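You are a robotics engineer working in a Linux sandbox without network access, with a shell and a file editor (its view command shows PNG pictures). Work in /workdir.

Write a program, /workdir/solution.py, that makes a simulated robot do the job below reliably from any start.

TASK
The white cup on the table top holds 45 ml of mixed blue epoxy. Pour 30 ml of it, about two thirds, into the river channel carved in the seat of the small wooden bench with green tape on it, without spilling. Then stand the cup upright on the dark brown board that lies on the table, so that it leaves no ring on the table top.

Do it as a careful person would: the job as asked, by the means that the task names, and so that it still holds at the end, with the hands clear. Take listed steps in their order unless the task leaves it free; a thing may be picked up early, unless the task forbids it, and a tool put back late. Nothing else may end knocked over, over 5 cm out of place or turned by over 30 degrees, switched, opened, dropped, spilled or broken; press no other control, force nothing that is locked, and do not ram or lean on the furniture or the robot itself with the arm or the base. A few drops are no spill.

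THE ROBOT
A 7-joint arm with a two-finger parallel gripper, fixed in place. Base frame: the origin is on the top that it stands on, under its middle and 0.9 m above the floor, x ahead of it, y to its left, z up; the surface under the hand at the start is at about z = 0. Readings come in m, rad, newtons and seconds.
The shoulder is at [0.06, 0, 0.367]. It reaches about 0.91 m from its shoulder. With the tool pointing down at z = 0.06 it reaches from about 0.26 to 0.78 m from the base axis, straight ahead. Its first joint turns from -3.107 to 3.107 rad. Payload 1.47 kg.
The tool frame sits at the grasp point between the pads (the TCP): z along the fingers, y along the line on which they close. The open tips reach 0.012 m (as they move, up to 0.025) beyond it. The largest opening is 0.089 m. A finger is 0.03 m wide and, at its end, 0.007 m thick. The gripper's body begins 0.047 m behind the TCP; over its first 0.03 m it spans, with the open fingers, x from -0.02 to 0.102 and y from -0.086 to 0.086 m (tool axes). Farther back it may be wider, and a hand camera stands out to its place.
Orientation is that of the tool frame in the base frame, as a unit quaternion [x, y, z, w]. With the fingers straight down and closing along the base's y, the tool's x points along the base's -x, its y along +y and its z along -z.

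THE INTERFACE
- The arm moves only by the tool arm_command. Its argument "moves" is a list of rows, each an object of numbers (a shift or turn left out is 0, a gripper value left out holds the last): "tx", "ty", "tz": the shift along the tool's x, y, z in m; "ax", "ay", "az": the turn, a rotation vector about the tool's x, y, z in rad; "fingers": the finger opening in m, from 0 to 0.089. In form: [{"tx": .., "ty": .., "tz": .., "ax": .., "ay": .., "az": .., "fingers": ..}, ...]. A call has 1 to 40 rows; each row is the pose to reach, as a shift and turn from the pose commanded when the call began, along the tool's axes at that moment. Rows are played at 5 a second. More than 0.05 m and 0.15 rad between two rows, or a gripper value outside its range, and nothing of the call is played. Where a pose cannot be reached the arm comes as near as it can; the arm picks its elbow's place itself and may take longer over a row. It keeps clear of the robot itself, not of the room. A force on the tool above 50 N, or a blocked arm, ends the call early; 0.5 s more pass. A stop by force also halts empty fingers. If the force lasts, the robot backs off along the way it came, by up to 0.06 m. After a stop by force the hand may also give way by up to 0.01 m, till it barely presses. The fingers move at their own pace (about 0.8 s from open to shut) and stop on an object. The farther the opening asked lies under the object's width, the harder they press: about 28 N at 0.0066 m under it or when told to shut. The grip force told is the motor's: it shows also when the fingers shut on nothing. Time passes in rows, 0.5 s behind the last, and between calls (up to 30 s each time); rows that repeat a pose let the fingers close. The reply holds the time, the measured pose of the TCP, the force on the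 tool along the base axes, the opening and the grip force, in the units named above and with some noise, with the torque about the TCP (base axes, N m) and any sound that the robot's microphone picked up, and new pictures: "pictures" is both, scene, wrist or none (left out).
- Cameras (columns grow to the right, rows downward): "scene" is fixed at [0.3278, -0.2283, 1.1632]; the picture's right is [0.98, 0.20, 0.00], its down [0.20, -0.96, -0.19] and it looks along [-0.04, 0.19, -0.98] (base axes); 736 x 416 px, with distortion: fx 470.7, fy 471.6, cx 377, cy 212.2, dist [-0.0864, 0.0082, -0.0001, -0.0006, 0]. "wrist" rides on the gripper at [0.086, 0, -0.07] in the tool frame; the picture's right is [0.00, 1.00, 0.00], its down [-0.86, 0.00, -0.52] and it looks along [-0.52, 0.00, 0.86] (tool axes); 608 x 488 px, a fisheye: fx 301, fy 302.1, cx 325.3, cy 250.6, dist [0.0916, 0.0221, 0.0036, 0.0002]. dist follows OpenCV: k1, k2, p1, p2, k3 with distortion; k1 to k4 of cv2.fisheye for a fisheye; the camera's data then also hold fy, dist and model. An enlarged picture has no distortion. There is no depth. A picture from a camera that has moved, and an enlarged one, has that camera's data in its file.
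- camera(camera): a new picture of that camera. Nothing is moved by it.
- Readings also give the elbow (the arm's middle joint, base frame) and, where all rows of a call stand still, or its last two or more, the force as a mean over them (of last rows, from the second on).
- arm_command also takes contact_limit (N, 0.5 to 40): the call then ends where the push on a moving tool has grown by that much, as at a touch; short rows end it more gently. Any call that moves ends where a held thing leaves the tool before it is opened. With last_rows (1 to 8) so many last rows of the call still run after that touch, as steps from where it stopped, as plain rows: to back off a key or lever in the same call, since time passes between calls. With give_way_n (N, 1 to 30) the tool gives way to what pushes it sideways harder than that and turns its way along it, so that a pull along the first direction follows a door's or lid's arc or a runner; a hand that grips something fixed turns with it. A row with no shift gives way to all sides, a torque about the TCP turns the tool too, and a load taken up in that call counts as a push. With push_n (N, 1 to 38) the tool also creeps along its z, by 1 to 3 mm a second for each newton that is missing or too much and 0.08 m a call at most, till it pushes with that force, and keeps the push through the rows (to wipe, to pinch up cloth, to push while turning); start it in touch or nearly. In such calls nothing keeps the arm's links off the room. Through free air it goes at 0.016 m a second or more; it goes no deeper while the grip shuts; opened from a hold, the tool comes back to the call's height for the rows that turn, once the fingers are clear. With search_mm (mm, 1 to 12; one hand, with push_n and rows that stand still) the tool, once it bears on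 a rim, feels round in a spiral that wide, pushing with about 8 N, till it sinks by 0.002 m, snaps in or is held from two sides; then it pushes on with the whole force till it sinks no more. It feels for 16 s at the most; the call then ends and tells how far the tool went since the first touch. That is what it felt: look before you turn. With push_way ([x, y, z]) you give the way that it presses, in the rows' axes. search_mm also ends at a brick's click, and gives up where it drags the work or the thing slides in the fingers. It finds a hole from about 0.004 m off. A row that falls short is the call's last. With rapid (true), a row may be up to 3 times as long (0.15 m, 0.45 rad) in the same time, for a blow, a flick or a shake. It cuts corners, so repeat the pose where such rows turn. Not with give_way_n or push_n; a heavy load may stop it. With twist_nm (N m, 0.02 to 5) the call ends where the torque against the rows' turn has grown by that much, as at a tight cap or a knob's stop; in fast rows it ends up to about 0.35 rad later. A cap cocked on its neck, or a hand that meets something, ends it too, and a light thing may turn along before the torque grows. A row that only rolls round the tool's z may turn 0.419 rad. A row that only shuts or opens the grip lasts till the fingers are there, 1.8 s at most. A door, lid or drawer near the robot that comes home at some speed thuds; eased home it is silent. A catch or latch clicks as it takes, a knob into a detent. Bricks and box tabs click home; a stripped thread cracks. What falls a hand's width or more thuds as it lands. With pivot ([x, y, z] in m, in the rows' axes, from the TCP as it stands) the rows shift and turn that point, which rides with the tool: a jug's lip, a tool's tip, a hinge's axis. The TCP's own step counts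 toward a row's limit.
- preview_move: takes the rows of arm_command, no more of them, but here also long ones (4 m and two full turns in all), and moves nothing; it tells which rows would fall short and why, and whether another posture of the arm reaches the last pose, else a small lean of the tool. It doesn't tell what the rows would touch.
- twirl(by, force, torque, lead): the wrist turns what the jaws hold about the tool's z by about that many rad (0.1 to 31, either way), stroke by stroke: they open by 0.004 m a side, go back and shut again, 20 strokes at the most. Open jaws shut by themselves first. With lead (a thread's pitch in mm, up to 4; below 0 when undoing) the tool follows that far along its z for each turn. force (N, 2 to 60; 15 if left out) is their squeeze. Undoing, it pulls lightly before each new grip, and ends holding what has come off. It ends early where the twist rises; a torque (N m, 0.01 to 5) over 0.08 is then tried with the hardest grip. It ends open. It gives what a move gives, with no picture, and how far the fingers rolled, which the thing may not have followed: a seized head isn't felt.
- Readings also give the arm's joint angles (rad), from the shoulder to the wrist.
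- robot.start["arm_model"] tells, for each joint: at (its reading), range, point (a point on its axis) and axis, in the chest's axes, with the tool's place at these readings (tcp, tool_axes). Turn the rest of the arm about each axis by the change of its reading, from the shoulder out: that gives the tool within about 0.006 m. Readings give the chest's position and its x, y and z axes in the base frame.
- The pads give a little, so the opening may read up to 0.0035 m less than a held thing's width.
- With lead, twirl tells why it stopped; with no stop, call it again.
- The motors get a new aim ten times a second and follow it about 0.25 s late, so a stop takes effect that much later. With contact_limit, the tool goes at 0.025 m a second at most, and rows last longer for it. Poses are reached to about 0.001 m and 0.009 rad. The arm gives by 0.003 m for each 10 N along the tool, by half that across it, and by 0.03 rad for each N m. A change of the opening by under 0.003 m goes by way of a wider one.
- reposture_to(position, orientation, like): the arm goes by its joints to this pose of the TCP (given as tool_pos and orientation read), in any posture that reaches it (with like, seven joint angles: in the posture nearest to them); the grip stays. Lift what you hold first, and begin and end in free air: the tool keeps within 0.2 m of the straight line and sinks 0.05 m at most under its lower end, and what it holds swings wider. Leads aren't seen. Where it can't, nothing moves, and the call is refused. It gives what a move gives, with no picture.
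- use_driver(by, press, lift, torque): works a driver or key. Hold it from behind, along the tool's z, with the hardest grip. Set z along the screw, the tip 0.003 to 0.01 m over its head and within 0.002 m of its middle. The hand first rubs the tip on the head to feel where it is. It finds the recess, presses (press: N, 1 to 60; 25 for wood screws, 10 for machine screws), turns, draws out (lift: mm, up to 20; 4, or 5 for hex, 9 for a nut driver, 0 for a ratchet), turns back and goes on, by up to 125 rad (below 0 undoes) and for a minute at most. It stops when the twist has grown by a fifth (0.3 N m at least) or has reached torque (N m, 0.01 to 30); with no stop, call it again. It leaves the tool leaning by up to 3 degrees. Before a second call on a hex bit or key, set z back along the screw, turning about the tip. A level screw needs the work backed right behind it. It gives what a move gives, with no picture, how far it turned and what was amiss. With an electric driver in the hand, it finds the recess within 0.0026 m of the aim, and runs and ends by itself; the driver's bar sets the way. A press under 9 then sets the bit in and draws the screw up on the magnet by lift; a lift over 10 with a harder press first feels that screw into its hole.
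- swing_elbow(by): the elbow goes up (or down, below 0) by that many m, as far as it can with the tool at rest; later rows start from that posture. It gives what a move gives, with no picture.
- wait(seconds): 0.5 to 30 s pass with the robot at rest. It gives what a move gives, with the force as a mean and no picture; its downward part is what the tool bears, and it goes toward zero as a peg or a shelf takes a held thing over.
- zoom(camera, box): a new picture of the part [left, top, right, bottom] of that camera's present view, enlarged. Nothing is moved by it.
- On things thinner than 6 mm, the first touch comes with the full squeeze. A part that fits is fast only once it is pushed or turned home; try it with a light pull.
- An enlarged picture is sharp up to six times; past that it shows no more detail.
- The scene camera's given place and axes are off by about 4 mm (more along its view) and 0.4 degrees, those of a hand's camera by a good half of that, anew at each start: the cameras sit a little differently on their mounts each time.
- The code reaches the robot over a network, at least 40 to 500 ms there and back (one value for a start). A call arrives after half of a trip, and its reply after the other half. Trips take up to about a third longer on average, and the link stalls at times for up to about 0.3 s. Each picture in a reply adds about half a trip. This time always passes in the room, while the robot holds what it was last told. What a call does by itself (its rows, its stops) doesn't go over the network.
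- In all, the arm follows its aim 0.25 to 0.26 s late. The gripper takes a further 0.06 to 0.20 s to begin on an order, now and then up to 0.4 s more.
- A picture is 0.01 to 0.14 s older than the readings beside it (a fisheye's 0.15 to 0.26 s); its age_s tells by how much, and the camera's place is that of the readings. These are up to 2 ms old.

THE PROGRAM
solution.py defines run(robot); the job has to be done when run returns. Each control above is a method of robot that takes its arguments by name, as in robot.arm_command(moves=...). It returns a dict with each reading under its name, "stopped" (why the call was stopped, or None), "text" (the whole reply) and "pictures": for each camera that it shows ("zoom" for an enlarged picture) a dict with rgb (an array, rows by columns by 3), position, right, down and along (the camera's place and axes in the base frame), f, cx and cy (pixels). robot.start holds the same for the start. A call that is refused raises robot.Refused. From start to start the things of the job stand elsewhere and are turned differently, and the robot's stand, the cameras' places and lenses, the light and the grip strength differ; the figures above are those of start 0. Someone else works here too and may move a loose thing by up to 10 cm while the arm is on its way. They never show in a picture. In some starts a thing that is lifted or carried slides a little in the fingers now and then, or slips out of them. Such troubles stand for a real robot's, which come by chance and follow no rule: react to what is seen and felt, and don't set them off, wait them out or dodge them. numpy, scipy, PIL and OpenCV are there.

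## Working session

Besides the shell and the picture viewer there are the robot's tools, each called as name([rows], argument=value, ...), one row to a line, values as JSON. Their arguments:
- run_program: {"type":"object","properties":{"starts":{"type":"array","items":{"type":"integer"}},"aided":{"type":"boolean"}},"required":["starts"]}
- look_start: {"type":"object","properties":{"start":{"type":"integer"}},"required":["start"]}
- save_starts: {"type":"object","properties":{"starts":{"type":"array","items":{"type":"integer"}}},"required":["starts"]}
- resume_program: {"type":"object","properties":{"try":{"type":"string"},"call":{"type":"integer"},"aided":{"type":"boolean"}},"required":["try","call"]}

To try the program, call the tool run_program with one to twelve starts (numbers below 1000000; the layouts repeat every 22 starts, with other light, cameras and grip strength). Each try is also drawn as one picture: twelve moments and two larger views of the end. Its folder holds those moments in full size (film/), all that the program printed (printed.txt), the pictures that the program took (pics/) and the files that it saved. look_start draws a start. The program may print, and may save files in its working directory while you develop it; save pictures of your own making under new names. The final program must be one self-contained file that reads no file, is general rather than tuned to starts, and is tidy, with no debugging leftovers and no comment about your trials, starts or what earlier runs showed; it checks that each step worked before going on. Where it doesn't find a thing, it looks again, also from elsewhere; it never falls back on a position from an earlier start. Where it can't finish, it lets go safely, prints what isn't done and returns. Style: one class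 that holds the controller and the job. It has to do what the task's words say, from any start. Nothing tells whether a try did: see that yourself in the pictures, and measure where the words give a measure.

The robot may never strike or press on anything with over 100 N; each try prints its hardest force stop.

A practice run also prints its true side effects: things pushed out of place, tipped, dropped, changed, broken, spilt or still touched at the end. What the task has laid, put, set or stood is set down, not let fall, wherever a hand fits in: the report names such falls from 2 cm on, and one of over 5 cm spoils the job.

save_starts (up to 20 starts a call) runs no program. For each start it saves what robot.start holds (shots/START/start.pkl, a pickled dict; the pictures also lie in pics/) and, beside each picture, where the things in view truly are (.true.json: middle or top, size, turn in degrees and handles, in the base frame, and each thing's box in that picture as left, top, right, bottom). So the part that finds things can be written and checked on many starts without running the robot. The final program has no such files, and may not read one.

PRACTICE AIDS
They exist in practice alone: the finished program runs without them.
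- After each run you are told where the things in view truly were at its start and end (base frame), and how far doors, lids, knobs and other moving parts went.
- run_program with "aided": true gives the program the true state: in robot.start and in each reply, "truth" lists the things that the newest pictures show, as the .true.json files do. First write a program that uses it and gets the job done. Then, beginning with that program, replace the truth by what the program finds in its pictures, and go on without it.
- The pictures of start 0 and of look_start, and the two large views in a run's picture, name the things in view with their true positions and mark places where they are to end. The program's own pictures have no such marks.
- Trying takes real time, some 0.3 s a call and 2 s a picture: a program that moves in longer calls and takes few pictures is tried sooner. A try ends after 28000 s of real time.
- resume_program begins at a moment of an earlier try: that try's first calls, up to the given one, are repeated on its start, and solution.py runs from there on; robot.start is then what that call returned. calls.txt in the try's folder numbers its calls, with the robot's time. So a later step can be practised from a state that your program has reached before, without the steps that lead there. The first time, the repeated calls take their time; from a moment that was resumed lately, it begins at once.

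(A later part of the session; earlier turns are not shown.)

```bash
cd /workdir; ls; cat build.sh; wc -l src/* solution.py; cat /tmp/sub.py
```

```text
build.sh
dev
out
pics
runs
shots
solution.py
src
start0
#!/bin/bash
# build.sh [dev file ...]
cd /workdir; cat src/a_head.py src/b_geom.py src/c_vision.py src/c_fine.py src/d_class.py src/e_plan.py src/f_job.py "$@" > solution.py; python3 -B -c "import solution"
    90 src/a_head.py
   274 src/b_geom.py
   251 src/c_fine.py
   216 src/c_vision.py
   269 src/d_class.py
   174 src/e_plan.py
   264 src/f_job.py
  1685 solution.py
  3223 total
def sub(path, old, new):
    s=open(path).read(); assert s.count(old)==1, (path, old, s.count(old)); open(path,'w').write(s.replace(old,new))
```

```bash
cd /workdir; cat src/a_head.py src/b_geom.py src/d_class.py
```

```text
"""Pour 30 ml of epoxy into the bench's river channel, then stand the cup on the dark board."""

from contextlib import suppress

import cv2
import numpy as np
from scipy import fft, ndimage
from scipy.optimize import least_squares
from scipy.spatial.transform import Rotation, Slerp

# Lengths are in m, angles in rad and volumes in ml. A place on the table is (x, y, yaw).
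UP = np.array([0.0, 0.0, 1.0])
DEG = np.pi / 180

# The cup. Its frame has the origin under the middle of its foot and z along its axis.
CUP_HEIGHT, RIM_RADIUS, FOOT_RADIUS, TAPER = 0.094, 0.0436, 0.028, 0.16
RIDGE_DEPTH, RIDGE_RADIUS = 0.0332, 0.0363
FULL_ML, POUR_ML = 45.0, 30.0
# Height and radius of the epoxy's surface in the full cup, and how they change with each ml.
POOL_FULL, POOL_PER_ML = np.array([0.0209, 0.02969]), np.array([0.000417, 0.000063])
# Edges (+) and plain bands (-) of the lip: how far inside and below its outer edge, and a weight.
RIM_EDGES = ((0, 0, 0.5), (0.00154, 0.0015, 0.5), (0.00225, 0.00235, -0.4), (0.00296, 0.0032, 0.4),
             (0.0044, 0.0032, -0.4))

# The bench and the board. Their frames have the origin in the middle and x along the length.
SEAT_HALF, SEAT_HEIGHT = np.array([0.148, 0.072]), 0.2
CHANNEL = np.array([(-0.126, -0.071), (-0.104, -0.041), (-0.076, -0.019), (-0.041, -0.003),
                    (-0.002, 0.007), (0.029, -0.004), (0.054, -0.028), (0.074, -0.051),
                    (0.089, -0.071)])
CHANNEL_HALF, CHANNEL_DEPTH = 0.018, 0.0095
BOARD_HALF, BOARD_HEIGHT = np.array([0.177, 0.0365]), 0.019

# The grip: the fingers lie nearly level, and the tapered cup hangs between the pads' upper edges.
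# It is soft and would crack, so it is only lightly squeezed.
GRIP_HEIGHT = 0.071
GRIP_IN_TOOL = np.array([0.015, 0.0, 0.005])
PITCHES = np.array([16, 25, 35]) * DEG
OPEN, SHUT = 0.089, 0.076
# Under a grip force of SLACK the fingers close by TIGHTEN, their least step that does not open them.
SLACK, TIGHTEN = 0.6, 0.0031
# By what share the cup narrows between the pads, at these grip forces.
GRIP_FORCES, OVALS = (2.5, 8), (0.025, 0.062)
STANDOFF = 0.05
CARRY_HEIGHT = 0.255
CLEAR_HEIGHT = 0.355

# The pour: the tilt at which so many ml stay in the cup after a dwell of so many seconds.
LEFT_ML = (6, 11, 15, 20, 26, 33, 45)
TILTS = np.array([83.6, 81.4, 79.9, 78.2, 75.9, 73.1, 68]) * DEG
DWELL = 8
# The cup is tipped over one finger, so that its weight does not twist it between the pads.
POUR_SIDE = 90 * DEG
AIM_TILT, DRIP_TILT, LAST_TILT = 45 * DEG, 55 * DEG, 83 * DEG
# The first pour aims a little short, as more can be added but none taken back.
SHORT_ML, TOLERANCE_ML = 0.8, 2.5

# The robot as rows of balls: (joint, from, to, radius), from the shoulder with all joints at zero.
LINKS = (
    (0, (0, 0, -0.22), (0, 0, 0), 0.06),
    (1, (0, 0.085, 0), (0, 0.085, 0.12), 0.05),
    (2, (0, 0, 0.13), (0.0525, 0, 0.293), 0.055),
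    (2, (0.0525, -0.07, 0.293), (0.0525, -0.07, 0.293), 0.055),
    (3, (-0.025, -0.07, 0.37), (-0.025, -0.07, 0.37), 0.05),
    (3, (-0.025, 0, 0.37), (-0.025, 0, 0.48), 0.05),
    (4, (-0.025, -0.04, 0.53), (-0.025, -0.065, 0.58), 0.036),
    (5, (-0.025, -0.055, 0.6355), (-0.025, 0.012, 0.6355), 0.048),
    (5, (-0.063, 0, 0.63), (-0.063, 0, 0.63), 0.05),
    (5, (-0.101, 0, 0.625), (-0.101, 0, 0.72), 0.049),
)
# The outline of an open finger as the hand's camera sees it, in the tool frame.
FINGER_EDGE = np.array([(0.0144, 0.053, -0.019), (0.0144, 0.0521, 0.011), (0.0144, 0.0452, 0.0118),
                        (-0.0146, 0.0444, 0.0113), (-0.0146, 0.0444, -0.019)])
# The hand as balls in the tool frame: (x, y, z, radius).
HAND = np.array([(0, 0, -0.08, 0.04), (0, 0, -0.12, 0.044), (0.086, 0, -0.075, 0.027),
                 (0.06, 0, -0.11, 0.025)]
                + [(0, side * y, z, r) for side in (-1, 1) for y, z, r in
                   ((0.046, 0.002, 0.017), (0.054, -0.025, 0.02), (0.066, -0.052, 0.022),
                    (0.05, -0.08, 0.022))])
CUP_BALLS = np.array([(0, 0, 0.034, 0.034), (0, 0, 0.066, 0.04)]
                     + [(r * np.cos(a), r * np.sin(a), z, 0.002)
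                        for r, z in ((FOOT_RADIUS, 0.002), (RIM_RADIUS, CUP_HEIGHT))
                        for a in np.arange(8) * np.pi / 4])
CUP_OUTLINE = np.vstack([CUP_BALLS, (0, 0, CUP_HEIGHT, 0.037)])
# The robot's own stand: a plate (middle, half sizes, top) and a mast with a box on top.
PLATE = ((-0.012, 0.04, 0.0), (0.14, 0.172), 0.1)
MAST = (-0.107, 0.169)
STRAIGHT_ELBOW, WRIST_LENGTH, WRIST_REACH = 0.4, 0.247, 0.72

# The space over the table in which other things may lie, as a grid of cells.
ROOM_CORNER, ROOM_CELL, ROOM_SHAPE = np.array([-0.4, -1.0, 0.005]), 0.0125, (124, 161, 20)


# ---------------------------------------------------------------- geometry

def wrap(angle):
    return (angle + np.pi) % (2 * np.pi) - np.pi


def heading(angle):
    """Level unit vectors at these angles from x."""
    angle = np.asarray(angle, float)
    return np.stack([np.cos(angle), np.sin(angle), np.zeros_like(angle)], -1)


def unit(vectors):
    return vectors / np.linalg.norm(vectors, axis=-1, keepdims=True)


def turn(vectors):
    """Rotation matrices of an array of rotation vectors."""
    vectors = np.asarray(vectors, float)
    return Rotation.from_rotvec(vectors.reshape(-1, 3)).as_matrix().reshape(*vectors.shape, 3)


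def about_z(angle):
    return turn(np.asarray(angle, float)[..., None] * UP)


def rotate(matrices, vectors):
    return (matrices @ np.asarray(vectors)[..., None])[..., 0]


def on_thing(place, local, height):
    """Base frame points of points (x, y) in the frame of a thing at this place."""
    c, s = np.cos(place[2]), np.sin(place[2])
    x, y = np.asarray(local)[..., 0], np.asarray(local)[..., 1]
    return np.stack([place[0] + c * x - s * y, place[1] + s * x + c * y, height + 0 * x], -1)


def in_thing(place, points):
    """The x and y of base frame points in the frame of a thing at this place."""
    c, s = np.cos(place[2]), np.sin(place[2])
    dx, dy = points[..., 0] - place[0], points[..., 1] - place[1]
    return c * dx + s * dy, c * dy - s * dx


def box_distance(points, place, half, top):
    """Signed distance from a box that stands on the table."""
    x, y = in_thing(place, points)
    out = np.stack([abs(x) - half[0], abs(y) - half[1], points[..., 2] - top])
    return np.sqrt((np.maximum(out, 0) ** 2).sum(0)) + np.minimum(out.max(0), 0)


def post_distance(points, middle, radius, bottom, top):
    """Signed distance from an upright cylinder."""
    side = np.hypot(points[..., 0] - middle[0], points[..., 1] - middle[1]) - radius
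    end = np.maximum(points[..., 2] - top, bottom - points[..., 2])
    return np.hypot(np.maximum(side, 0), np.maximum(end, 0)) + np.minimum(np.maximum(side, end), 0)


def steps(reach, step):
    return np.arange(-round(reach / step), round(reach / step) + 1) * step


def grid(half, step):
    """Points (x, y) that cover a rectangle about the origin, as rows by columns by 2."""
    return np.stack(np.meshgrid(steps(half[0], step), steps(half[1], step)), -1)


def ring(radius, height, count=48):
    return radius * heading(np.arange(count) * 2 * np.pi / count) + height * UP


def outline(half):
    """Points (x, y) round a rectangle about the origin, and the outward normal at each."""
    points, normals = [], []
    for normal in np.array([(1, 0), (0, 1), (-1, 0), (0, -1)]):
        along = abs(normal[::-1])
        points.append(normal * half + steps(half @ along - 0.006, 0.006)[:, None] * along)
        normals.append(normal + 0 * points[-1])
    return np.vstack(points), np.vstack(normals)


def pool_of(volume):
    """Height and radius of the epoxy's surface in the upright cup."""
    return POOL_FULL + POOL_PER_ML * (volume - FULL_ML)


def tilt_for(volume):
    """The tilt that leaves this much in the cup."""
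    return np.interp(volume, LEFT_ML, TILTS)


def left_at(tilt):
    """How much stays in the cup at this tilt."""
    return np.interp(-tilt, -TILTS, LEFT_ML)


def along_channel(share):
    """Point and direction of the channel's middle line, at a share of its length."""
    run = np.r_[0, np.cumsum(np.linalg.norm(np.diff(CHANNEL, axis=0), axis=1))]

    def point(s):
        return np.stack([np.interp(s, run / run[-1], column) for column in CHANNEL.T], -1)

    way = point(share + 0.04) - point(share - 0.04)
    return point(share), np.arctan2(way[..., 1], way[..., 0])


def along_board(board, point):
    """The spot for a cup, on the middle line of the board's top, that is nearest to a point."""
    return on_thing(board, (np.clip(in_thing(board, point)[0], -0.14, 0.14), 0), BOARD_HEIGHT)


def channel_distance(local):
    """Distance of points of the seat from the channel's middle line."""
    offsets, runs = local[..., None, :] - CHANNEL[:-1], np.diff(CHANNEL, axis=0)
    share = np.clip((offsets * runs).sum(-1) / (runs ** 2).sum(-1), 0, 1)
    return np.linalg.norm(offsets - share[..., None] * runs, axis=-1).min(-1)


def shortfall(value, enough):
    """0 where a margin is enough, rising to 1 where it is nil."""
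    return np.maximum(1 - value / enough, 0) ** 2


# ---------------------------------------------------------------- the arm's kinematics

def link_frames(arm, joints):
    """For rows of joint angles: each link's rotation and shift, and the joints' axes and points."""
    rotation = np.broadcast_to(np.eye(3), (len(joints), 3, 3))
    shift = np.zeros((len(joints), 3))
    frames, axes, points = [], [], []
    for axis, point, angle in zip(arm["axes"], arm["points"], joints.T):
        axes.append(rotation @ axis)
        points.append(rotation @ point + shift)
        cross = np.cross(np.eye(3), axis)
        angle = angle[:, None, None]
        rotation = rotation @ (np.eye(3) + np.sin(angle) * cross
                               + (1 - np.cos(angle)) * (cross @ cross))
        shift = points[-1] - rotation @ point
        frames.append((rotation, shift))
    return frames, np.stack(axes, 1), np.stack(points, 1)


def read_arm(start):
    """The arm's axes, tool and balls with all joints at zero, in the base frame."""
    model = start["arm_model"]
    axes = np.array(model["axis"])
    chest = np.array(start["chest position"])
    arm = {"axes": axes / np.linalg.norm(axes, axis=1, keepdims=True),
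           "points": np.array(model["point"]) + chest}
    frames, axes, points = link_frames(arm, -np.array([model["at"]]))
    rotation, shift = frames[-1][0][0], frames[-1][1][0]
    tool = Rotation.from_matrix(np.array(model["tool_axes"]).T).as_matrix()
    balls = np.array([(joint, *(points[0, 0] + middle), radius) for joint, a, b, radius in LINKS
                      for middle in np.linspace(a, b, 1 + int(np.ceil(
                          np.linalg.norm(np.subtract(a, b)) / 0.055)))])
    return {"axes": axes[0], "points": points[0], "limits": np.array(model["range"]),
            "tcp": rotation @ (model["tcp"] + chest) + shift, "tool": rotation @ tool,
            "owner": balls[:, 0].astype(int), "balls": balls[:, 1:]}


def tool_pose(arm, joints):
    rotation, shift = link_frames(arm, joints)[0][-1]
    return rotation @ arm["tcp"] + shift, rotation @ arm["tool"]


def step_toward(arm, joints, position, orientation, damping=1e-5):
    """The least joint motion toward tool poses, as the arm makes it, and the error before it."""
    frames, axes, points = link_frames(arm, joints)
    rotation, shift = frames[-1]
    tcp = rotation @ arm["tcp"] + shift
    off = orientation @ (rotation @ arm["tool"]).transpose(0, 2, 1)
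    twist = np.stack([off[:, 2, 1] - off[:, 1, 2], off[:, 0, 2] - off[:, 2, 0],
                      off[:, 1, 0] - off[:, 0, 1]], 1) / 2
    angle = np.arctan2(np.linalg.norm(twist, axis=1), (np.trace(off, axis1=1, axis2=2) - 1) / 2)
    twist *= (angle / np.maximum(np.sin(angle), 1e-9))[:, None]
    error = np.concatenate([position - tcp, twist], 1)
    effect = np.concatenate([np.cross(axes, tcp[:, None] - points), axes], 2)
    normal = effect.transpose(0, 2, 1) @ effect + damping * np.eye(6)
    motion = (effect @ np.linalg.solve(normal, error[..., None]))[..., 0]
    return np.clip(motion, -0.4, 0.4), np.linalg.norm(error[:, :3], axis=1) + 0.15 * angle


def body_balls(arm, joints, hand):
    """Middles of the links' balls, then of the hand's, for rows of joint angles; and the radii."""
    frames = link_frames(arm, joints)[0]
    in_zero = np.vstack([arm["balls"][:, :3], arm["tcp"] + hand[:, :3] @ arm["tool"].T])
    owner = np.r_[arm["owner"], np.full(len(hand), 6)]
    middles = [in_zero[owner == joint] @ rotation.transpose(0, 2, 1) + shift[:, None]
               for joint, (rotation, shift) in enumerate(frames)]
    return np.concatenate(middles, 1), np.r_[arm["balls"][:, 3], hand[:, 3]]


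# ---------------------------------------------------------------- poses of the cup and the tool
# A hold is the tool's (position, orientation) in the cup's frame. A path is (positions,
# orientations), with one row for each candidate and one column for each step.

def hold_at(pitch):
    """The hold with the fingers pointing this far below level and the camera above the cup."""
    c, s = np.cos(pitch), np.sin(pitch)
    orientation = np.array([[s, 0, c], [0, -1, 0], [c, 0, -s]])
    return GRIP_HEIGHT * UP - orientation @ GRIP_IN_TOOL, orientation


def lean_for(hold):
    """The turn about the cup's foot, as a vector, that keeps the wrist off the table."""
    return np.array([0, max(PITCHES[0] + np.arcsin(hold[1][2, 2]), 0), 0])


def tool_for(hold, foot, attitude):
    return foot + attitude @ hold[0], attitude @ hold[1]


def hand_with_cup(hold, balls=CUP_BALLS):
    return np.vstack([HAND, np.column_stack([(balls[:, :3] - hold[0]) @ hold[1], balls[:, 3]])])


def join(*paths):
    return tuple(np.concatenate(parts, 1) for parts in zip(*paths))


def backward(path):
    return path[0][:, ::-1], path[1][:, ::-1]


def lift_path(hold, foot, facing, heights):
    """The upright cup, at each of these heights over its foot's place."""
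    feet = foot[:, None] * (1, 1, 0) + np.asarray(heights)[:, None] * UP
    return tool_for(hold, feet, about_z(facing[:, None] + 0 * feet[..., 0]))


def leave_path(hold, foot, facing):
    """The open hand, from round the standing cup, back along its fingers and then up."""
    position, orientation = tool_for(hold, foot, about_z(facing))
    back = position[:, None] - orientation[:, None, :, 2] * np.linspace(0, STANDOFF, 3)[:, None]
    rise = np.linspace(0, 1, 6)[1:, None] * (CLEAR_HEIGHT - back[:, -1:, 2:]) * UP
    positions = np.concatenate([back, back[:, -1:] + rise], 1)
    return positions, np.repeat(orientation[:, None], positions.shape[1], 1)


def carry_path(hold, shoulder, foot, facing, to_foot, to_facing, lean=(0, 0, 0)):
    """The cup on an arc round the robot to each of some places, from upright to this lean."""
    share = np.linspace(0, 1, 15)[1:]

    def polar(point):
        x, y = point[..., 0] - shoulder[0], point[..., 1] - shoulder[1]
        return np.hypot(x, y), np.arctan2(y, x)

    def blend(a, b):
        return a + (b - a)[:, None] * share

    (radius, bearing), (to_radius, to_bearing) = polar(foot), polar(to_foot)
    bearings = blend(bearing, to_bearing)
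    across = wrap(facing - bearing)
    facings = bearings + blend(across, across + wrap(to_facing - to_bearing - across))
    feet = (shoulder * (1, 1, 0) + blend(radius, to_radius)[..., None] * heading(bearings)
            + blend(foot[2], to_foot[:, 2])[..., None] * UP)
    return tool_for(hold, feet, about_z(facings) @ turn(share[:, None] * lean))


def tilt_path(hold, target, way, facing, tilts):
    """The cup tipped toward `way` by each tilt, its lip over the target and as low as is safe."""
    tilts = np.asarray(tilts, float)
    attitude = (turn(heading(way + np.pi / 2)[:, None] * tilts[:, None])
                @ about_z(facing)[:, None])
    lip = RIM_RADIUS * heading(way - facing) + CUP_HEIGHT * UP
    balls = np.vstack([np.column_stack([hold[0] + HAND[:, :3] @ hold[1].T, HAND[:, 3]]), CUP_BALLS])
    lowest = (attitude[..., 2, :] @ balls[:, :3].T - balls[:, 3]).min(-1)
    gap = np.interp(tilts, (0, 50 * DEG), (CARRY_HEIGHT - SEAT_HEIGHT, 0.018))
    foot = target[:, None] - rotate(attitude, lip[:, None])
    foot[..., 2] = SEAT_HEIGHT + gap - lowest
    return tool_for(hold, foot, attitude)


# ---------------------------------------------------------------- the controller and the job

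class CupUnclear(RuntimeError):
    """The hand's camera could not measure the cup."""


class EpoxyJob:
    """Moves the arm, looks, plans and does the job.

    A step that fails raises RuntimeError and is tried again; a thing that can't be found from
    anywhere raises LookupError and ends the job.
    """

    def __init__(self, robot):
        self.robot = robot
        self.arm = read_arm(robot.start)
        self.read(robot.start)
        self.cup = self.bench = self.board = None
        self.lost = {"cup", "bench", "board"}
        self.seen_full, self.seen_free = np.zeros((2, *ROOM_SHAPE), bool)
        self.clutter = np.ones(ROOM_SHAPE)
        self.wrist_fit, self.scene_shift = (0.2, np.zeros(3)), np.zeros(3)
        self.opening, self.hold = OPEN, None
        self.rejected = []
        self.volume = FULL_ML
        self.poured = self.on_board = False

    # ------------------------------------------------------------ moving

    def read(self, reply):
        self.reply = reply
        self.position = np.array(reply["tool_pos"], float)
        self.orientation = Rotation.from_quat(reply["orientation"]).as_matrix()
        self.joints = np.array(reply["joint angles"], float)

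    def play(self, positions, orientations, **options):
        """One call that passes through these poses, a row for each."""
        shifts = (positions - self.position) @ self.orientation
        turns = Rotation.from_matrix(self.orientation.T @ orientations).as_rotvec()
        rows = [dict(zip(("tx", "ty", "tz", "ax", "ay", "az"), map(float, row)))
                for row in np.hstack([shifts, turns])]
        self.read(self.robot.arm_command(moves=rows, **options))
        return self.reply["stopped"]

    def try_move(self, path, stride=0.035, swing=0.1, **options):
        """Follow a path with eased starts and stops. Gives the reason if it ends early."""
        positions = np.vstack([self.position, np.reshape(path[0], (-1, 3))])
        turns = Rotation.from_matrix(np.vstack([[self.orientation], np.reshape(path[1], (-1, 3, 3))]))
        lengths = np.maximum(np.linalg.norm(np.diff(positions, axis=0), axis=1) / stride,
                             (turns[:-1].inv() * turns[1:]).magnitude() / swing)
        run = np.r_[0, np.cumsum(lengths + 1e-6)]
        ends = np.linspace(0, run[-1], 1 + int(np.ceil(run[-1] / 36)))
        for begin, end in zip(ends, ends[1:]):
            count = int(np.ceil(end - begin)) + 3
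            pace = np.minimum(np.minimum(np.arange(count), np.arange(count)[::-1]) + 1, 3)
            at = np.minimum(begin + (end - begin) * np.cumsum(pace) / pace.sum(), end)
            stopped = self.play(np.stack([np.interp(at, run, axis) for axis in positions.T], 1),
                                Slerp(run, turns)(at).as_matrix(), **options)
            if stopped:
                return stopped
        if np.linalg.norm(self.position - positions[-1]) > 0.015:
            return "it fell short of its goal"
        return None

    def move(self, path, **options):
        """Follow a path to its end. It goes on after a stop for a cup that slid but is still held."""
        positions, orientations = np.reshape(path[0], (-1, 3)), np.reshape(path[1], (-1, 3, 3))
        for _ in range(4):
            stopped = self.try_move((positions, orientations), **options)
            self.check_grip()
            if not stopped:
                return
            if "left the tool" not in stopped:
                break
            reached = (np.linalg.norm(positions - self.position, axis=1)
                       + 0.1 * np.linalg.norm(orientations - self.orientation, axis=(1, 2))).argmin()
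            positions, orientations = positions[reached:], orientations[reached:]
        raise RuntimeError(f"the arm stopped: {stopped}")

    def grip(self, opening):
        self.opening = opening
        self.read(self.robot.arm_command(moves=[{"fingers": opening}] * 5))

    def pause(self, seconds):
        self.read(self.robot.wait(seconds=seconds))

    def gripping(self):
        """Whether the fingers press on something. A low reading is checked, as it may be noise."""
        for _ in range(3):
            if self.reply["grip_force"] > SLACK:
                return True
            self.pause(0.5)
        return False

    def check_grip(self):
        """Tighten a grip that has gone slack, and make sure that the cup is still there."""
        if self.hold is not None and not self.gripping():
            self.grip(self.opening - TIGHTEN)
            if not self.gripping():
                self.hold = None
                raise RuntimeError("the cup is not in the fingers")

    def cup_pose(self):
        """Foot and attitude of the cup in the hand."""
        attitude = self.orientation @ self.hold[1].T
        return self.position - attitude @ self.hold[0], attitude

    def carrying(self):
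        """Foot and facing of the upright cup in the hand."""
        foot, attitude = self.cup_pose()
        return foot, np.arctan2(-attitude[0, 1], attitude[1, 1])

    def hand(self):
        return HAND if self.hold is None else hand_with_cup(self.hold)

    # ------------------------------------------------------------ looking

    def look(self, camera, box=None):
        """A view from this camera, or an enlarged part of it."""
        if box is None:
            picture = self.robot.camera(camera=camera)["pictures"][camera]
        else:
            picture = self.robot.zoom(camera=camera, box=box)["pictures"]["zoom"]
        hand = HAND if self.hold is None else hand_with_cup(self.hold, CUP_OUTLINE)
        middles, radii = body_balls(self.arm, self.joints[None], hand)
        view = make_view(picture, middles[0], radii)
        if camera == "scene":
            view["position"] += self.scene_shift
        else:
            if box is None and self.hold is None and self.opening == OPEN:
                self.wrist_fit = max(self.wrist_fit, camera_error(view, self.position, self.orientation),
                                     key=lambda fit: fit[0])
            view["position"] += self.orientation @ self.wrist_fit[1]
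        return view

    def look_closer(self, view, points):
        box = box_round(view, points)
        if box is None:
            raise RuntimeError("the cup is out of the hand camera's sight")
        return self.look("wrist", box)

    def support(self, point):
        """The height of what lies under a point: the seat, the board or the table top."""
        for place, half, top in ((self.bench, SEAT_HALF, SEAT_HEIGHT), (self.board, BOARD_HALF, BOARD_HEIGHT)):
            if place is not None and box_distance(point, place, half, 1) < 0:
                return top
        return 0.0

    def find(self, name, view):
        """The place of the bench, the board or the standing cup in a view, or None."""
        if name == "cup":
            spots = [spot_cup(view, self.volume, base) for base in (0.0, BOARD_HEIGHT, SEAT_HEIGHT)]
            spots = [(score, foot) for score, foot in spots
                     if foot is not None and abs(foot[2] - self.support(foot)) < 0.001]
            return max(spots, key=lambda spot: spot[0], default=(0, None))[1]
        spot, fit = (spot_bench, fit_bench) if name == "bench" else (spot_board, fit_board)
        for guess in (spot(view), getattr(self, name)):
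            place = None if guess is None else fit(view, guess, 70)
            if place is not None:
                return place
        return None

    def look_round(self, *names):
        """Bring these things' places and the clutter up to date, as far as they show from here."""
        views = [self.look("scene"), self.look("wrist")]
        for name in sorted(names):
            place, near = (self.find(name, view) for view in views)
            if place is None or name == "cup" and near is not None:
                place = near
            elif name == "board" and near is not None and np.linalg.norm((near - place)[:2]) < 0.03:
                # The hand's camera is the truer one, so the scene camera's place is drawn toward it.
                shift = 0.6 * (near - place) * (1, 1, 0)
                place, self.scene_shift = place + shift, self.scene_shift + shift
            if place is not None:
                setattr(self, name, place)
                self.lost.discard(name)
        self.map_clutter(views)

    def map_clutter(self, views):
        """A cell counts as full where it seemed so in some view, and no view saw through it."""
        cells = ROOM_CORNER + ROOM_CELL * np.moveaxis(np.indices(ROOM_SHAPE), 0, -1)
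        flat = cells.reshape(ROOM_SHAPE[0], -1, 3)
        for view in views:
            seen = visible(view, flat).reshape(ROOM_SHAPE)
            heights = sample(view, clutter_heights(view, self.board), flat).reshape(ROOM_SHAPE)
            self.seen_full |= seen & (heights > cells[..., 2])
            self.seen_free |= seen & (heights <= cells[..., 2])
        if self.hold is None and self.cup is not None:
            self.seen_free |= post_distance(cells, self.cup, RIM_RADIUS + 0.005, 0, 1) < 0
        full = self.seen_full & ~self.seen_free
        if full.any():
            self.clutter = ndimage.distance_transform_edt(~full) * ROOM_CELL

    def survey(self, *names):
        """Look for these things, and swing the arm round to look again while any is missing."""
        self.look_round(*names)
        shoulder = self.arm["points"][0] * (1, 1, 0)
        for bearing in (0.8, 0.0, -0.8, -1.5, 1.5):
            missing = self.lost.intersection(names)
            if not missing:
                return
            turns = about_z(np.linspace(0, bearing - np.arctan2(*(self.position - shoulder)[1::-1]), 12))
            path = (shoulder + turns @ (self.position - shoulder))[None], (turns @ self.orientation)[None]
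            if np.isfinite(self.follow(self.joints, path, self.hand())[1][0]):
                self.move(path)
                self.look_round(*missing)
        if self.lost.intersection(names):
            raise LookupError("found no " + " and no ".join(sorted(self.lost.intersection(names))))

    def centre_cup(self):
        """The standing cup's place, from the edge of its epoxy or, if that is hidden, from its rim."""
        view = self.look("wrist")
        foot = self.find("cup", view)
        if foot is not None:
            level, radius = pool_of(self.volume)
            close = self.look_closer(view, foot + ring(radius + 0.015, level))
            sights = trace_pool(close, foot + level * UP, np.eye(3), radius, 0.012, 0.001)
            shift = fit_circle(close["position"], sights, foot + level * UP, radius, 40)
        if foot is None or shift is None:
            foot = self.cup
            sights = trace_rim(view, foot + CUP_HEIGHT * UP, np.eye(3), 0.012, 0.003)
            shift = fit_circle(view["position"], sights, foot + CUP_HEIGHT * UP, RIM_RADIUS, 60)
        if shift is None:
            raise RuntimeError("the cup does not show where it stood")
        return foot + shift

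    def oval(self):
        return 0 if self.opening == OPEN else np.interp(self.reply["grip_force"], GRIP_FORCES, OVALS)

    def gauge_cup(self):
        """Measure how the cup sits in the hand. Gives the view."""
        for _ in range(2):
            view = self.look("wrist")
            pose = track_cup(view, *self.cup_pose(), self.oval())
            if pose is not None:
                foot, attitude = pose
                self.hold = (self.position - foot) @ attitude, attitude.T @ self.orientation
                return view
        raise CupUnclear("the cup does not show clearly between the fingers")

    def look_past_cup(self):
        """A view from the hand, which also brings the hold up to date if the cup shows clearly."""
        try:
            return self.gauge_cup()
        except CupUnclear:
            return self.look("wrist")

    def recheck(self, name, view):
        """The bench's or the board's place anew, from what shows of it round the cup and the hand.

        The place stays where too little is in sight to tell.
        """
        fit, half, height, least = {"bench": (fit_bench, SEAT_HALF, SEAT_HEIGHT, 36),
                                    "board": (fit_board, BOARD_HALF, BOARD_HEIGHT, 14)}[name]
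        edge, hidden = on_thing(getattr(self, name), outline(half)[0][None], height), True
        for camera, least in (("wrist", least), ("scene", 1.8 * least)):
            view = view if camera == "wrist" else self.look(camera)
            if self.hold is None:
                view = make_view(view, self.cup + CUP_OUTLINE[:, :3], CUP_OUTLINE[:, 3])
            place = fit(view, getattr(self, name), least)
            if place is not None:
                setattr(self, name, place)
                return
            hidden &= visible(view, edge).sum() < 2 * least
        if not hidden:
            self.lost.add(name)
            raise RuntimeError(f"the {name} does not show under the cup")
```

```bash
cd /workdir; cat src/f_job.py
```

```text
    # ------------------------------------------------------------ taking the cup

    def go_above_cup(self):
        """Bring the open hand above the cup in a posture that suits the whole job; gives the plan."""
        for plan in self.plan_grasps():
            positions, orientations = leave_path(hold_at(plan["pitch"]), self.cup[None],
                                                 np.array([plan["facing"]]))
            try:
                self.read(self.robot.reposture_to(
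                    position=positions[0, -1].tolist(), like=plan["above"].tolist(),
                    orientation=Rotation.from_matrix(orientations[0, -1]).as_quat().tolist()))
            except self.robot.Refused:
                continue
            if not self.reply["stopped"] and abs(self.joints - plan["above"]).max() < 0.5:
                return plan
        raise RuntimeError("found no way to take the cup")

    def take_cup(self):
        self.lost.add("cup")
        self.survey("cup", "bench", "board")
        plan = self.go_above_cup()
        hold, facing = hold_at(plan["pitch"]), np.array([plan["facing"]])
        planned = self.cup
        self.look_round("cup", "bench", "board")
        path = backward(leave_path(hold, self.cup[None], facing))
        if np.linalg.norm(self.cup - planned) > 0.04:
            raise RuntimeError("the cup is not where it was")
        if self.follow(self.joints, path, HAND, self.cup)[1][0] > plan["cost"] + 0.8:
            self.rejected.append(plan["above"])
            raise RuntimeError("the way down to the cup is too tight")
        self.move((path[0][0, :-4], path[1][0, :-4]))

        planned, self.cup = self.cup, self.centre_cup()
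        if np.linalg.norm(self.cup - planned) > 0.025:
            raise RuntimeError("the cup has been moved")
        path = backward(leave_path(hold, self.cup[None], facing))
        self.move((path[0][0, -4:], path[1][0, -4:]), stride=0.005, contact_limit=4)
        self.close_on_cup(hold, facing[0])

        self.move(self.foot_over(self.cup, 0.02), stride=0.006)
        self.move(self.foot_over(self.cup, CARRY_HEIGHT - self.cup[2]), stride=0.03)

    def close_on_cup(self, hold, facing):
        """With the open fingers round the cup: set them true, and grip it lightly."""
        self.hold = hold
        try:
            self.gauge_cup()
            self.cup = np.r_[self.cup_pose()[0][:2], self.cup[2]]
        finally:
            self.hold = None
        self.move(tool_for(hold, self.cup, about_z(facing)), stride=0.003)
        self.grip(SHUT)
        self.hold, self.on_board = hold, False
        self.check_grip()

    def foot_over(self, spot, height):
        """The pose that brings the cup's foot to this height over a spot, with the hand unturned."""
        return self.position + spot + height * UP - self.cup_pose()[0], self.orientation

    # ------------------------------------------------------------ pouring

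    def excess(self):
        return self.volume - (FULL_ML - POUR_ML)

    def carry(self, foot, facing, lean=(0, 0, 0)):
        self.move(carry_path(self.hold, self.arm["points"][0], *self.carrying(),
                             foot[None], np.array([facing]), lean), stride=0.03)

    def go_over_bench(self):
        """Carry the cup to where it can be tipped over the channel; gives that way to pour."""
        self.gauge_cup()
        self.survey("bench")
        options = self.pour_options(self.joints, self.hold, *self.carrying())
        if not options:
            self.stand_cup()
            raise RuntimeError("the channel is out of reach with this grip")
        option = next((option for option in options[:4] if self.place_options(
            option["upright"], self.hold, option["foot"], option["facing"], coarse=True)), options[0])
        planned = self.bench
        self.carry(option["foot"], option["facing"])
        self.look_round("bench")
        if np.linalg.norm(self.bench[:2] - planned[:2]) > 0.025:
            raise RuntimeError("the bench has been moved")
        return option

    def measure_content(self):
        """Hold the cup truly upright and read what is in it, if enough of the epoxy shows."""
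        for _ in range(3):
            self.pause(2)
            view = self.gauge_cup()
            foot, attitude = self.cup_pose()
            if attitude[2, 2] > np.cos(1.5 * DEG):
                close = self.look_closer(view, foot + ring(0.04, pool_of(self.volume)[0]))
                reading, count = fit_pool(close, foot, attitude, self.oval(), self.volume)
                if count >= 50:
                    # The tilt tells as much as the reading, unless the two are far apart.
                    self.volume = reading - np.clip((reading - self.volume) / 2, -2.5, 2.5)
                return
            self.move(tool_for(self.hold, foot, about_z(self.carrying()[1])), swing=0.05)

    def tilt(self, option, start, end, swing):
        """Tip the cup from one tilt to another, with its lip over the channel all the way."""
        target = on_thing(self.bench, along_channel(option["share"])[0], SEAT_HEIGHT)
        self.move(tilt_path(self.hold, target[None], np.array([option["way"]]),
                            np.array([option["facing"]]), np.linspace(start, end, 8)[1:]),
                  stride=0.02, swing=swing)

    def pour_once(self, option, deepest):
        """Tip the cup by stages, minding the channel and how the cup sits, and stand it up again."""
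        self.gauge_cup()
        self.tilt(option, 0, AIM_TILT, 0.08)
        self.recheck("bench", self.look_past_cup())
        tilt, onset = AIM_TILT, tilt_for(self.volume) - 4 * DEG
        for goal, swing, dwell in ((onset, 0.05, 0.5), (deepest - 2 * DEG, 0.005, 1), (deepest, 0.005, DWELL)):
            before, self.volume = self.volume, min(self.volume, left_at(goal))
            self.tilt(option, tilt, goal, swing)
            self.pause(dwell)
            self.look_past_cup()
            tilt, self.volume = goal, min(before, left_at(np.arccos(self.cup_pose()[1][2, 2])))
        self.tilt(option, tilt, DRIP_TILT, 0.05)
        self.pause(1.5)
        self.tilt(option, DRIP_TILT, 0, 0.08)

    def pour(self):
        """Pour to the tilt that leaves a third in the cup, measure, and pour again if need be."""
        option = self.go_over_bench()
        if self.volume < FULL_ML:
            self.measure_content()
        deepest = tilt_for(FULL_ML - POUR_ML + SHORT_ML)
        for _ in range(4):
            if self.excess() < TOLERANCE_ML:
                self.poured = True
                return
            self.pour_once(option, deepest)
            self.measure_content()
            lag = tilt_for(FULL_ML - POUR_ML) - tilt_for(self.volume)
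            deepest = min(deepest + np.clip(0.7 * lag, 0, 2 * DEG), LAST_TILT)
        raise RuntimeError("the pour did not come to its measure")

    # ------------------------------------------------------------ setting the cup down

    def stand_cup(self):
        """Stand the cup on the board, let go, and see that it stands there."""
        self.survey("board")
        options = self.place_options(self.joints, self.hold, *self.carrying())
        if not options:
            self.carry_back()
            raise RuntimeError("found no way to the board")
        over, planned = options[0]["foot"], self.board
        self.carry(over, options[0]["facing"], lean_for(self.hold))
        self.look_round("board")
        if np.linalg.norm(self.board[:2] - planned[:2]) > 0.025:
            raise RuntimeError("the board has been moved")
        for height in (0.045, 0.02):
            self.move(self.foot_over(along_board(self.board, over), height), stride=0.03)
            self.recheck("board", self.look_past_cup())
        self.set_down(along_board(self.board, over))
        self.move((self.position + 0.1 * UP, self.orientation))
        self.cup = self.centre_cup()
        self.recheck("board", self.look("wrist"))
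        self.withdraw()
        if box_distance(self.cup, self.board, BOARD_HALF, 1) > 0.004 - FOOT_RADIUS:
            raise RuntimeError("the cup is not wholly on the board")
        self.on_board = True

    def set_down(self, spot):
        """Lower the cup until the spot stops it, open, and draw the fingers back."""
        self.move(self.foot_over(spot, 0.012), stride=0.005)
        for _ in range(4):
            self.try_move(self.foot_over(spot, -0.006), stride=0.0015, contact_limit=1)
            before = self.hold
            self.look_past_cup()
            foot, attitude = self.cup_pose()
            gap = foot[2] - FOOT_RADIUS * np.hypot(*attitude[:2, 2]) - spot[2]
            if gap < 0.0035 and (gap > -0.0035 or self.hold is before):
                self.cup, self.hold = np.r_[foot[:2], spot[2]], None
                self.grip(OPEN)
                self.move((self.position - STANDOFF * self.orientation[:, 2], self.orientation), stride=0.01)
                return
            self.check_grip()
        raise RuntimeError("the cup found no footing")

    def carry_back(self):
        """Carry the cup to above the place where it was taken from."""
        facings = np.arange(0, 360, 15) * DEG
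        costs = self.standing_costs(self.joints, self.hold, *self.carrying(),
                                    np.tile(self.cup, (len(facings), 1)), facings)
        if not np.isfinite(costs.min()):
            raise RuntimeError("found no way back with the cup")
        self.carry(np.r_[self.cup[:2], CARRY_HEIGHT], facings[costs.argmin()], lean_for(self.hold))

    def put_back(self):
        """Stand the cup where it was taken from."""
        self.carry_back()
        self.move(self.foot_over(self.cup, 0.04), stride=0.03)
        self.look_past_cup()
        self.set_down(self.cup)
        self.withdraw()

    def withdraw(self):
        rise = max(CLEAR_HEIGHT - self.position[2], 0)
        self.try_move((self.position + rise * UP, self.orientation))

    # ------------------------------------------------------------ the whole job

    def attempt(self, step):
        """Do a step, and recover if it fails. Gives the trouble, or None."""
        try:
            step()
            return None
        except (RuntimeError, LookupError, self.robot.Refused) as trouble:
            print(f"Trouble: {trouble}.")
            for remedy in (self.right_cup, self.clear_hand):
                with suppress(RuntimeError, self.robot.Refused):
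                    remedy()
            return trouble

    def right_cup(self):
        """Bring a held cup upright at the carrying height."""
        if self.hold is not None:
            foot, attitude = self.cup_pose()
            mouth = foot + CUP_HEIGHT * attitude[:, 2]
            self.move(tool_for(self.hold, np.r_[mouth[:2], CARRY_HEIGHT], about_z(self.carrying()[1])),
                      stride=0.02, swing=0.06)
            self.pause(1)

    def clear_hand(self):
        """Open an empty hand and draw it back and up."""
        if self.hold is None:
            self.grip(OPEN)
            if self.position[2] < CLEAR_HEIGHT - 0.01 and self.orientation[2, 2] < 0:
                self.try_move((self.position - STANDOFF * self.orientation[:, 2], self.orientation), stride=0.01)
            self.withdraw()

    def finish(self):
        """Do what is left of the job."""
        if self.hold is None:
            self.take_cup()
        if not self.poured:
            self.pour()
        self.stand_cup()

    def run(self):
        troubles = []
        while len(troubles) < 10:
            trouble = self.attempt(self.finish)
            troubles.append(str(trouble))
            if trouble is None or isinstance(trouble, LookupError) or troubles.count(str(trouble)) > 3:
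                break
            if troubles.count(str(trouble)) == 2 + self.poured and self.hold is not None:
                # The next attempt then begins with a fresh grip.
                self.attempt(self.put_back if self.poured else self.stand_cup)
        for step in (self.stand_cup, self.put_back, self.put_back):
            if self.hold is not None:
                self.attempt(step)
        gone = FULL_ML - self.volume
        print(f"Poured about {gone:.0f} ml into the channel." if self.poured and abs(gone - POUR_ML) < 5 else
              f"Not done: {POUR_ML:.0f} ml were to be poured; about {gone:.0f} ml have left the cup.")
        print("The cup stands on the board." if self.on_board else "Not done: the cup is not on the board.")


def run(robot):
    EpoxyJob(robot).run()
```

```bash
cd /workdir; cat src/c_vision.py
```

```text
# ---------------------------------------------------------------- pictures
# A view is a camera's picture with "log" (its colours' logarithms) and "clear" (1 where the
# robot and what it holds do not block the sight).

def camera_axes(view):
    return np.array([view["right"], view["down"], view["along"]], float)


def focal(view):
    return np.array([view["f"], view.get("fy", view["f"])], float)


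def project(view, points):
    """Pixels of base frame points."""
    seen = (points - view["position"]) @ camera_axes(view).T
    if view.get("model") == "fisheye":
        side = np.hypot(seen[..., 0], seen[..., 1]) + 1e-12
        angle = np.arctan2(side, seen[..., 2])
        bent = angle * np.polyval(np.r_[view["dist"][::-1], 1], angle ** 2)
        flat = seen[..., :2] * (bent / side)[..., None]
    else:
        flat = seen[..., :2] / np.maximum(seen[..., 2:], 1e-3)
        if view.get("dist") is not None:
            k1, k2, _, _, k3 = view["dist"]
            square = np.minimum((flat ** 2).sum(-1, keepdims=True), 2.0)
            flat = flat * np.polyval([k3, k2, k1, 1], square)
    return flat * focal(view) + (view["cx"], view["cy"])


def rays(view, pixels):
    """Unit directions, in the base frame, of pixels."""
    flat = ((pixels - (view["cx"], view["cy"])) / focal(view)).reshape(-1, 1, 2)
    if view.get("model") == "fisheye":
        flat = cv2.fisheye.undistortPoints(flat, np.eye(3), np.array(view["dist"], float))
    elif view.get("dist") is not None:
        flat = cv2.undistortPoints(flat, np.eye(3), np.array(view["dist"], float))
    flat = flat.reshape(pixels.shape)
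    ways = np.concatenate([flat, np.ones_like(flat[..., :1])], -1) @ camera_axes(view)
    return ways / np.linalg.norm(ways, axis=-1, keepdims=True)


def blocked(eye, ways, middles, radii):
    """Which lines of sight from the eye pass through one of the balls."""
    offsets = middles - eye
    distance = np.linalg.norm(offsets, axis=-1)
    outside = distance > radii + 0.012
    cone = np.sqrt(1 - (radii[outside] / distance[outside]) ** 2)
    return (ways @ (offsets[outside] / distance[outside, None]).T > cone).any(-1)


def make_view(picture, middles, radii):
    """A view of a picture, or of another view, in which these balls block the sight."""
    view = dict(picture, position=np.array(picture["position"], float))
    height, width = picture["rgb"].shape[:2]
    pixels = np.stack(np.meshgrid(np.linspace(1.5, width - 2.5, width // 4),
                                  np.linspace(1.5, height - 2.5, height // 4)), -1)
    clear = ~blocked(view["position"], rays(view, pixels), middles, radii + 0.004)
    view["clear"] = cv2.resize(clear.astype(np.float32), (width, height)) * picture.get("clear", 1)
    view["clear"][picture["rgb"].max(-1) < 3] = 0
    view["log"] = np.log(picture["rgb"].astype(np.float32) + 8)
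    return view


def sample(view, image, points):
    """An image of this view, read where the points (rows by columns by 3) show; 0 outside it."""
    pixels = project(view, points).astype(np.float32)
    return cv2.remap(image, pixels[..., 0], pixels[..., 1], cv2.INTER_LINEAR)


def visible(view, points):
    return sample(view, view["clear"], points) > 0.99


def blur(image, sigma):
    return cv2.GaussianBlur(image, (0, 0), sigma)


def ramp(value, low, high):
    return np.clip((value - low) / (high - low), 0, 1)


def box_round(view, points):
    """The part of the picture that shows these points, or None where they lie outside it."""
    pixels = project(view, points).reshape(-1, 2)
    size = np.array(view["rgb"].shape[1::-1])
    low, high = np.maximum(pixels.min(0), 0), np.minimum(pixels.max(0), size - 1)
    return [int(v) for v in (*low, *high)] if (high - low).min() > 20 else None


def colours(view):
    """Lightness, warmth (red over blue) and yellowness, against the white of the table top."""
    log = blur(view["log"], 0.7)
    light, spread = log.mean(-1), np.ptp(log, axis=-1)
    plain = (view["clear"] > 0.99) & (spread < 0.22) & (log.max(-1) < np.log(258))
    plain |= not plain.any()
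    white = np.median(log[plain & (light >= np.percentile(light[plain], 90) - 0.3)], 0)
    red, green, blue = np.moveaxis(log - white.astype(np.float32), -1, 0)
    return (red + green + blue) / 3, red - blue, green - blue


# ---------------------------------------------------------------- finding things on the table

def search_table(view, height, images, shapes, judge, yaws):
    """The best place for a flat shape at this height, and its score.

    `shapes` gives masks for points in the thing's frame. `judge` scores the images' means
    under them, and gets the share of the first mask that is in sight.
    """
    plane = on_thing((0.5, 0, 0), grid((0.75, 0.95), 0.007), height)
    patch = grid((0.2, 0.2), 0.007)
    size = [fft.next_fast_len(n + len(patch), True) for n in plane.shape[:2]]
    middle = tuple(slice(len(patch) // 2, len(patch) // 2 + n) for n in plane.shape[:2])
    seen = visible(view, plane).astype(np.float32)
    layers = fft.rfft2([sample(view, blur(image.astype(np.float32), 1), plane) * seen
                        for image in images] + [seen], size)
    best = (-np.inf, None)
    for yaw in yaws:
        masks = np.array(shapes(on_thing((0, 0, -yaw), -patch, 0)[..., :2]), np.float32)
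        masks = fft.rfft2(masks / masks.sum((1, 2), keepdims=True), size)

        def spread(layer, mask):
            return fft.irfft2(layers[layer] * masks[mask], size)[middle]

        shares = [spread(-1, mask) for mask in range(len(masks))]
        score = judge(lambda layer, mask: spread(layer, mask) / np.maximum(shares[mask], 0.05),
                      shares[0])
        cell = np.unravel_index(score.argmax(), score.shape)
        best = max(best, (float(score[cell]), np.r_[plane[cell][:2], yaw]), key=lambda b: b[0])
    return best


def beyond(local, half):
    return (abs(local) - half).max(-1)


def spot_bench(view):
    """The rough place of the bench: a pale wooden seat with the darker channel in it."""
    light, warm, yellow = colours(view)
    wood = ramp(warm, 0.15, 0.26) * ramp(light, -0.95, -0.7) * ramp(yellow, 0.03, 0.1)

    def shapes(local):
        out, off = beyond(local, SEAT_HALF), channel_distance(local)
        inside = out < -0.004
        return (inside, (out > 0.004) & (out < 0.02), inside & (off < CHANNEL_HALF),
                inside & (off > CHANNEL_HALF + 0.003) & (off < CHANNEL_HALF + 0.02))

    def judge(mean, share):
        channel = np.clip(mean(1, 3) - mean(1, 2), -0.2, 0.2)
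        return (mean(0, 0) - 0.5 * mean(0, 1) + 2 * channel) * ramp(share, 0.2, 0.6)

    score, place = search_table(view, SEAT_HEIGHT, (wood, np.clip(light, -0.9, 0.3)), shapes, judge,
                                np.arange(0, 360, 5) * DEG)
    return place if score > 1.1 else None


def spot_board(view):
    """The rough place of the board: a dark brown strip on the white table."""
    light, warm, yellow = colours(view)
    brown = ramp(warm, 0.15, 0.28) * ramp(-light, 0.4, 0.6) * ramp(yellow, -0.04, 0.03)
    table = ramp(light, -0.6, -0.35) * (1 - ramp(warm, 0.15, 0.3))

    def shapes(local):
        out = beyond(local, BOARD_HALF)
        return out < -0.003, (out > 0.006) & (out < 0.025)

    def judge(mean, share):
        return (mean(0, 0) - mean(0, 1)) * ramp(mean(1, 1), 0.1, 0.4) * ramp(share, 0.2, 0.6)

    score, place = search_table(view, BOARD_HEIGHT, (brown, table), shapes, judge,
                                np.arange(0, 180, 3) * DEG)
    return place if score > 0.7 else None


def spot_cup(view, volume, base):
    """A score and the rough place of a cup's foot at this height: blue with white wall all round."""
    light, warm, _ = colours(view)
    level, radius = pool_of(volume)
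    blue = (ramp(-warm, 0.25, 0.6) * view["clear"]).astype(np.float32)
    white = (ramp(light, -1.1, -0.7) * (1 - ramp(abs(warm), 0.15, 0.3))).astype(np.float32)
    _, _, stats, middles = cv2.connectedComponentsWithStats((blue > 0.5).astype(np.uint8))
    pool = np.vstack([ring(r * radius, level, 16) for r in (0.3, 0.6, 0.85)])
    wall = np.vstack([ring(radius + 0.008, level), ring(0.037, 0.08), ring(0.042, 0.09)])
    shifts = on_thing((0, 0, 0), grid((0.03, 0.03), 0.002), 0).reshape(-1, 1, 3)
    best = (0.45, None)
    for way in rays(view, middles)[1:][stats[1:, cv2.CC_STAT_AREA] > 25]:
        middle = view["position"] + way * (base + level - view["position"][2]) / min(way[2], -1e-3)
        if np.hypot(*middle[:2]) > 1.1 or middle[0] < -0.2:
            continue
        feet = middle - level * UP + shifts
        to_eye = view["position"] - middle
        at_rim = pool + to_eye * (CUP_HEIGHT - level) / to_eye[2]
        open_pool = pool[np.hypot(at_rim[:, 0], at_rim[:, 1]) < RIM_RADIUS]
        if len(open_pool) < 12:
            continue
        on_pool = wall + to_eye * (level - wall[:, 2:]) / to_eye[2]
        open_wall = wall[np.hypot(on_pool[:, 0], on_pool[:, 1]) > radius + 0.004]
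        whiteness = sample(view, white, feet + open_wall).mean(1)
        score = np.sqrt(sample(view, blue, feet + open_pool).mean(1)) * ramp(whiteness, 0.6, 1)
        best = max(best, (score.max(), feet[score.argmax(), 0]), key=lambda b: b[0])
    return best


def clutter_heights(view, board):
    """For each pixel, how tall the thing may be that shows there: wood lies low, tools do not."""
    light, warm, yellow = colours(view)
    wooden = (warm > 0.15) & (yellow > 0.3 * warm) & (light > -1)
    tall = ~wooden & ((light < -1) | (np.ptp([warm, yellow, 0 * warm], axis=0) > 0.3))
    heights = np.float32(0.055 * wooden + 0.11 * tall)
    if board is not None:
        edge = on_thing(board, outline(BOARD_HALF + 0.008)[0], BOARD_HEIGHT / 2)
        cv2.fillPoly(heights, [project(view, edge)[np.argsort(np.arctan2(*in_thing(board, edge)))]
                               .clip(-1e4, 1e4).astype(np.int32)], 0)
    speck = max(round(0.009 * view["f"] / view["position"][2]), 1)
    return ndimage.grey_dilation(ndimage.grey_opening(heights, speck), 2 * speck)
```

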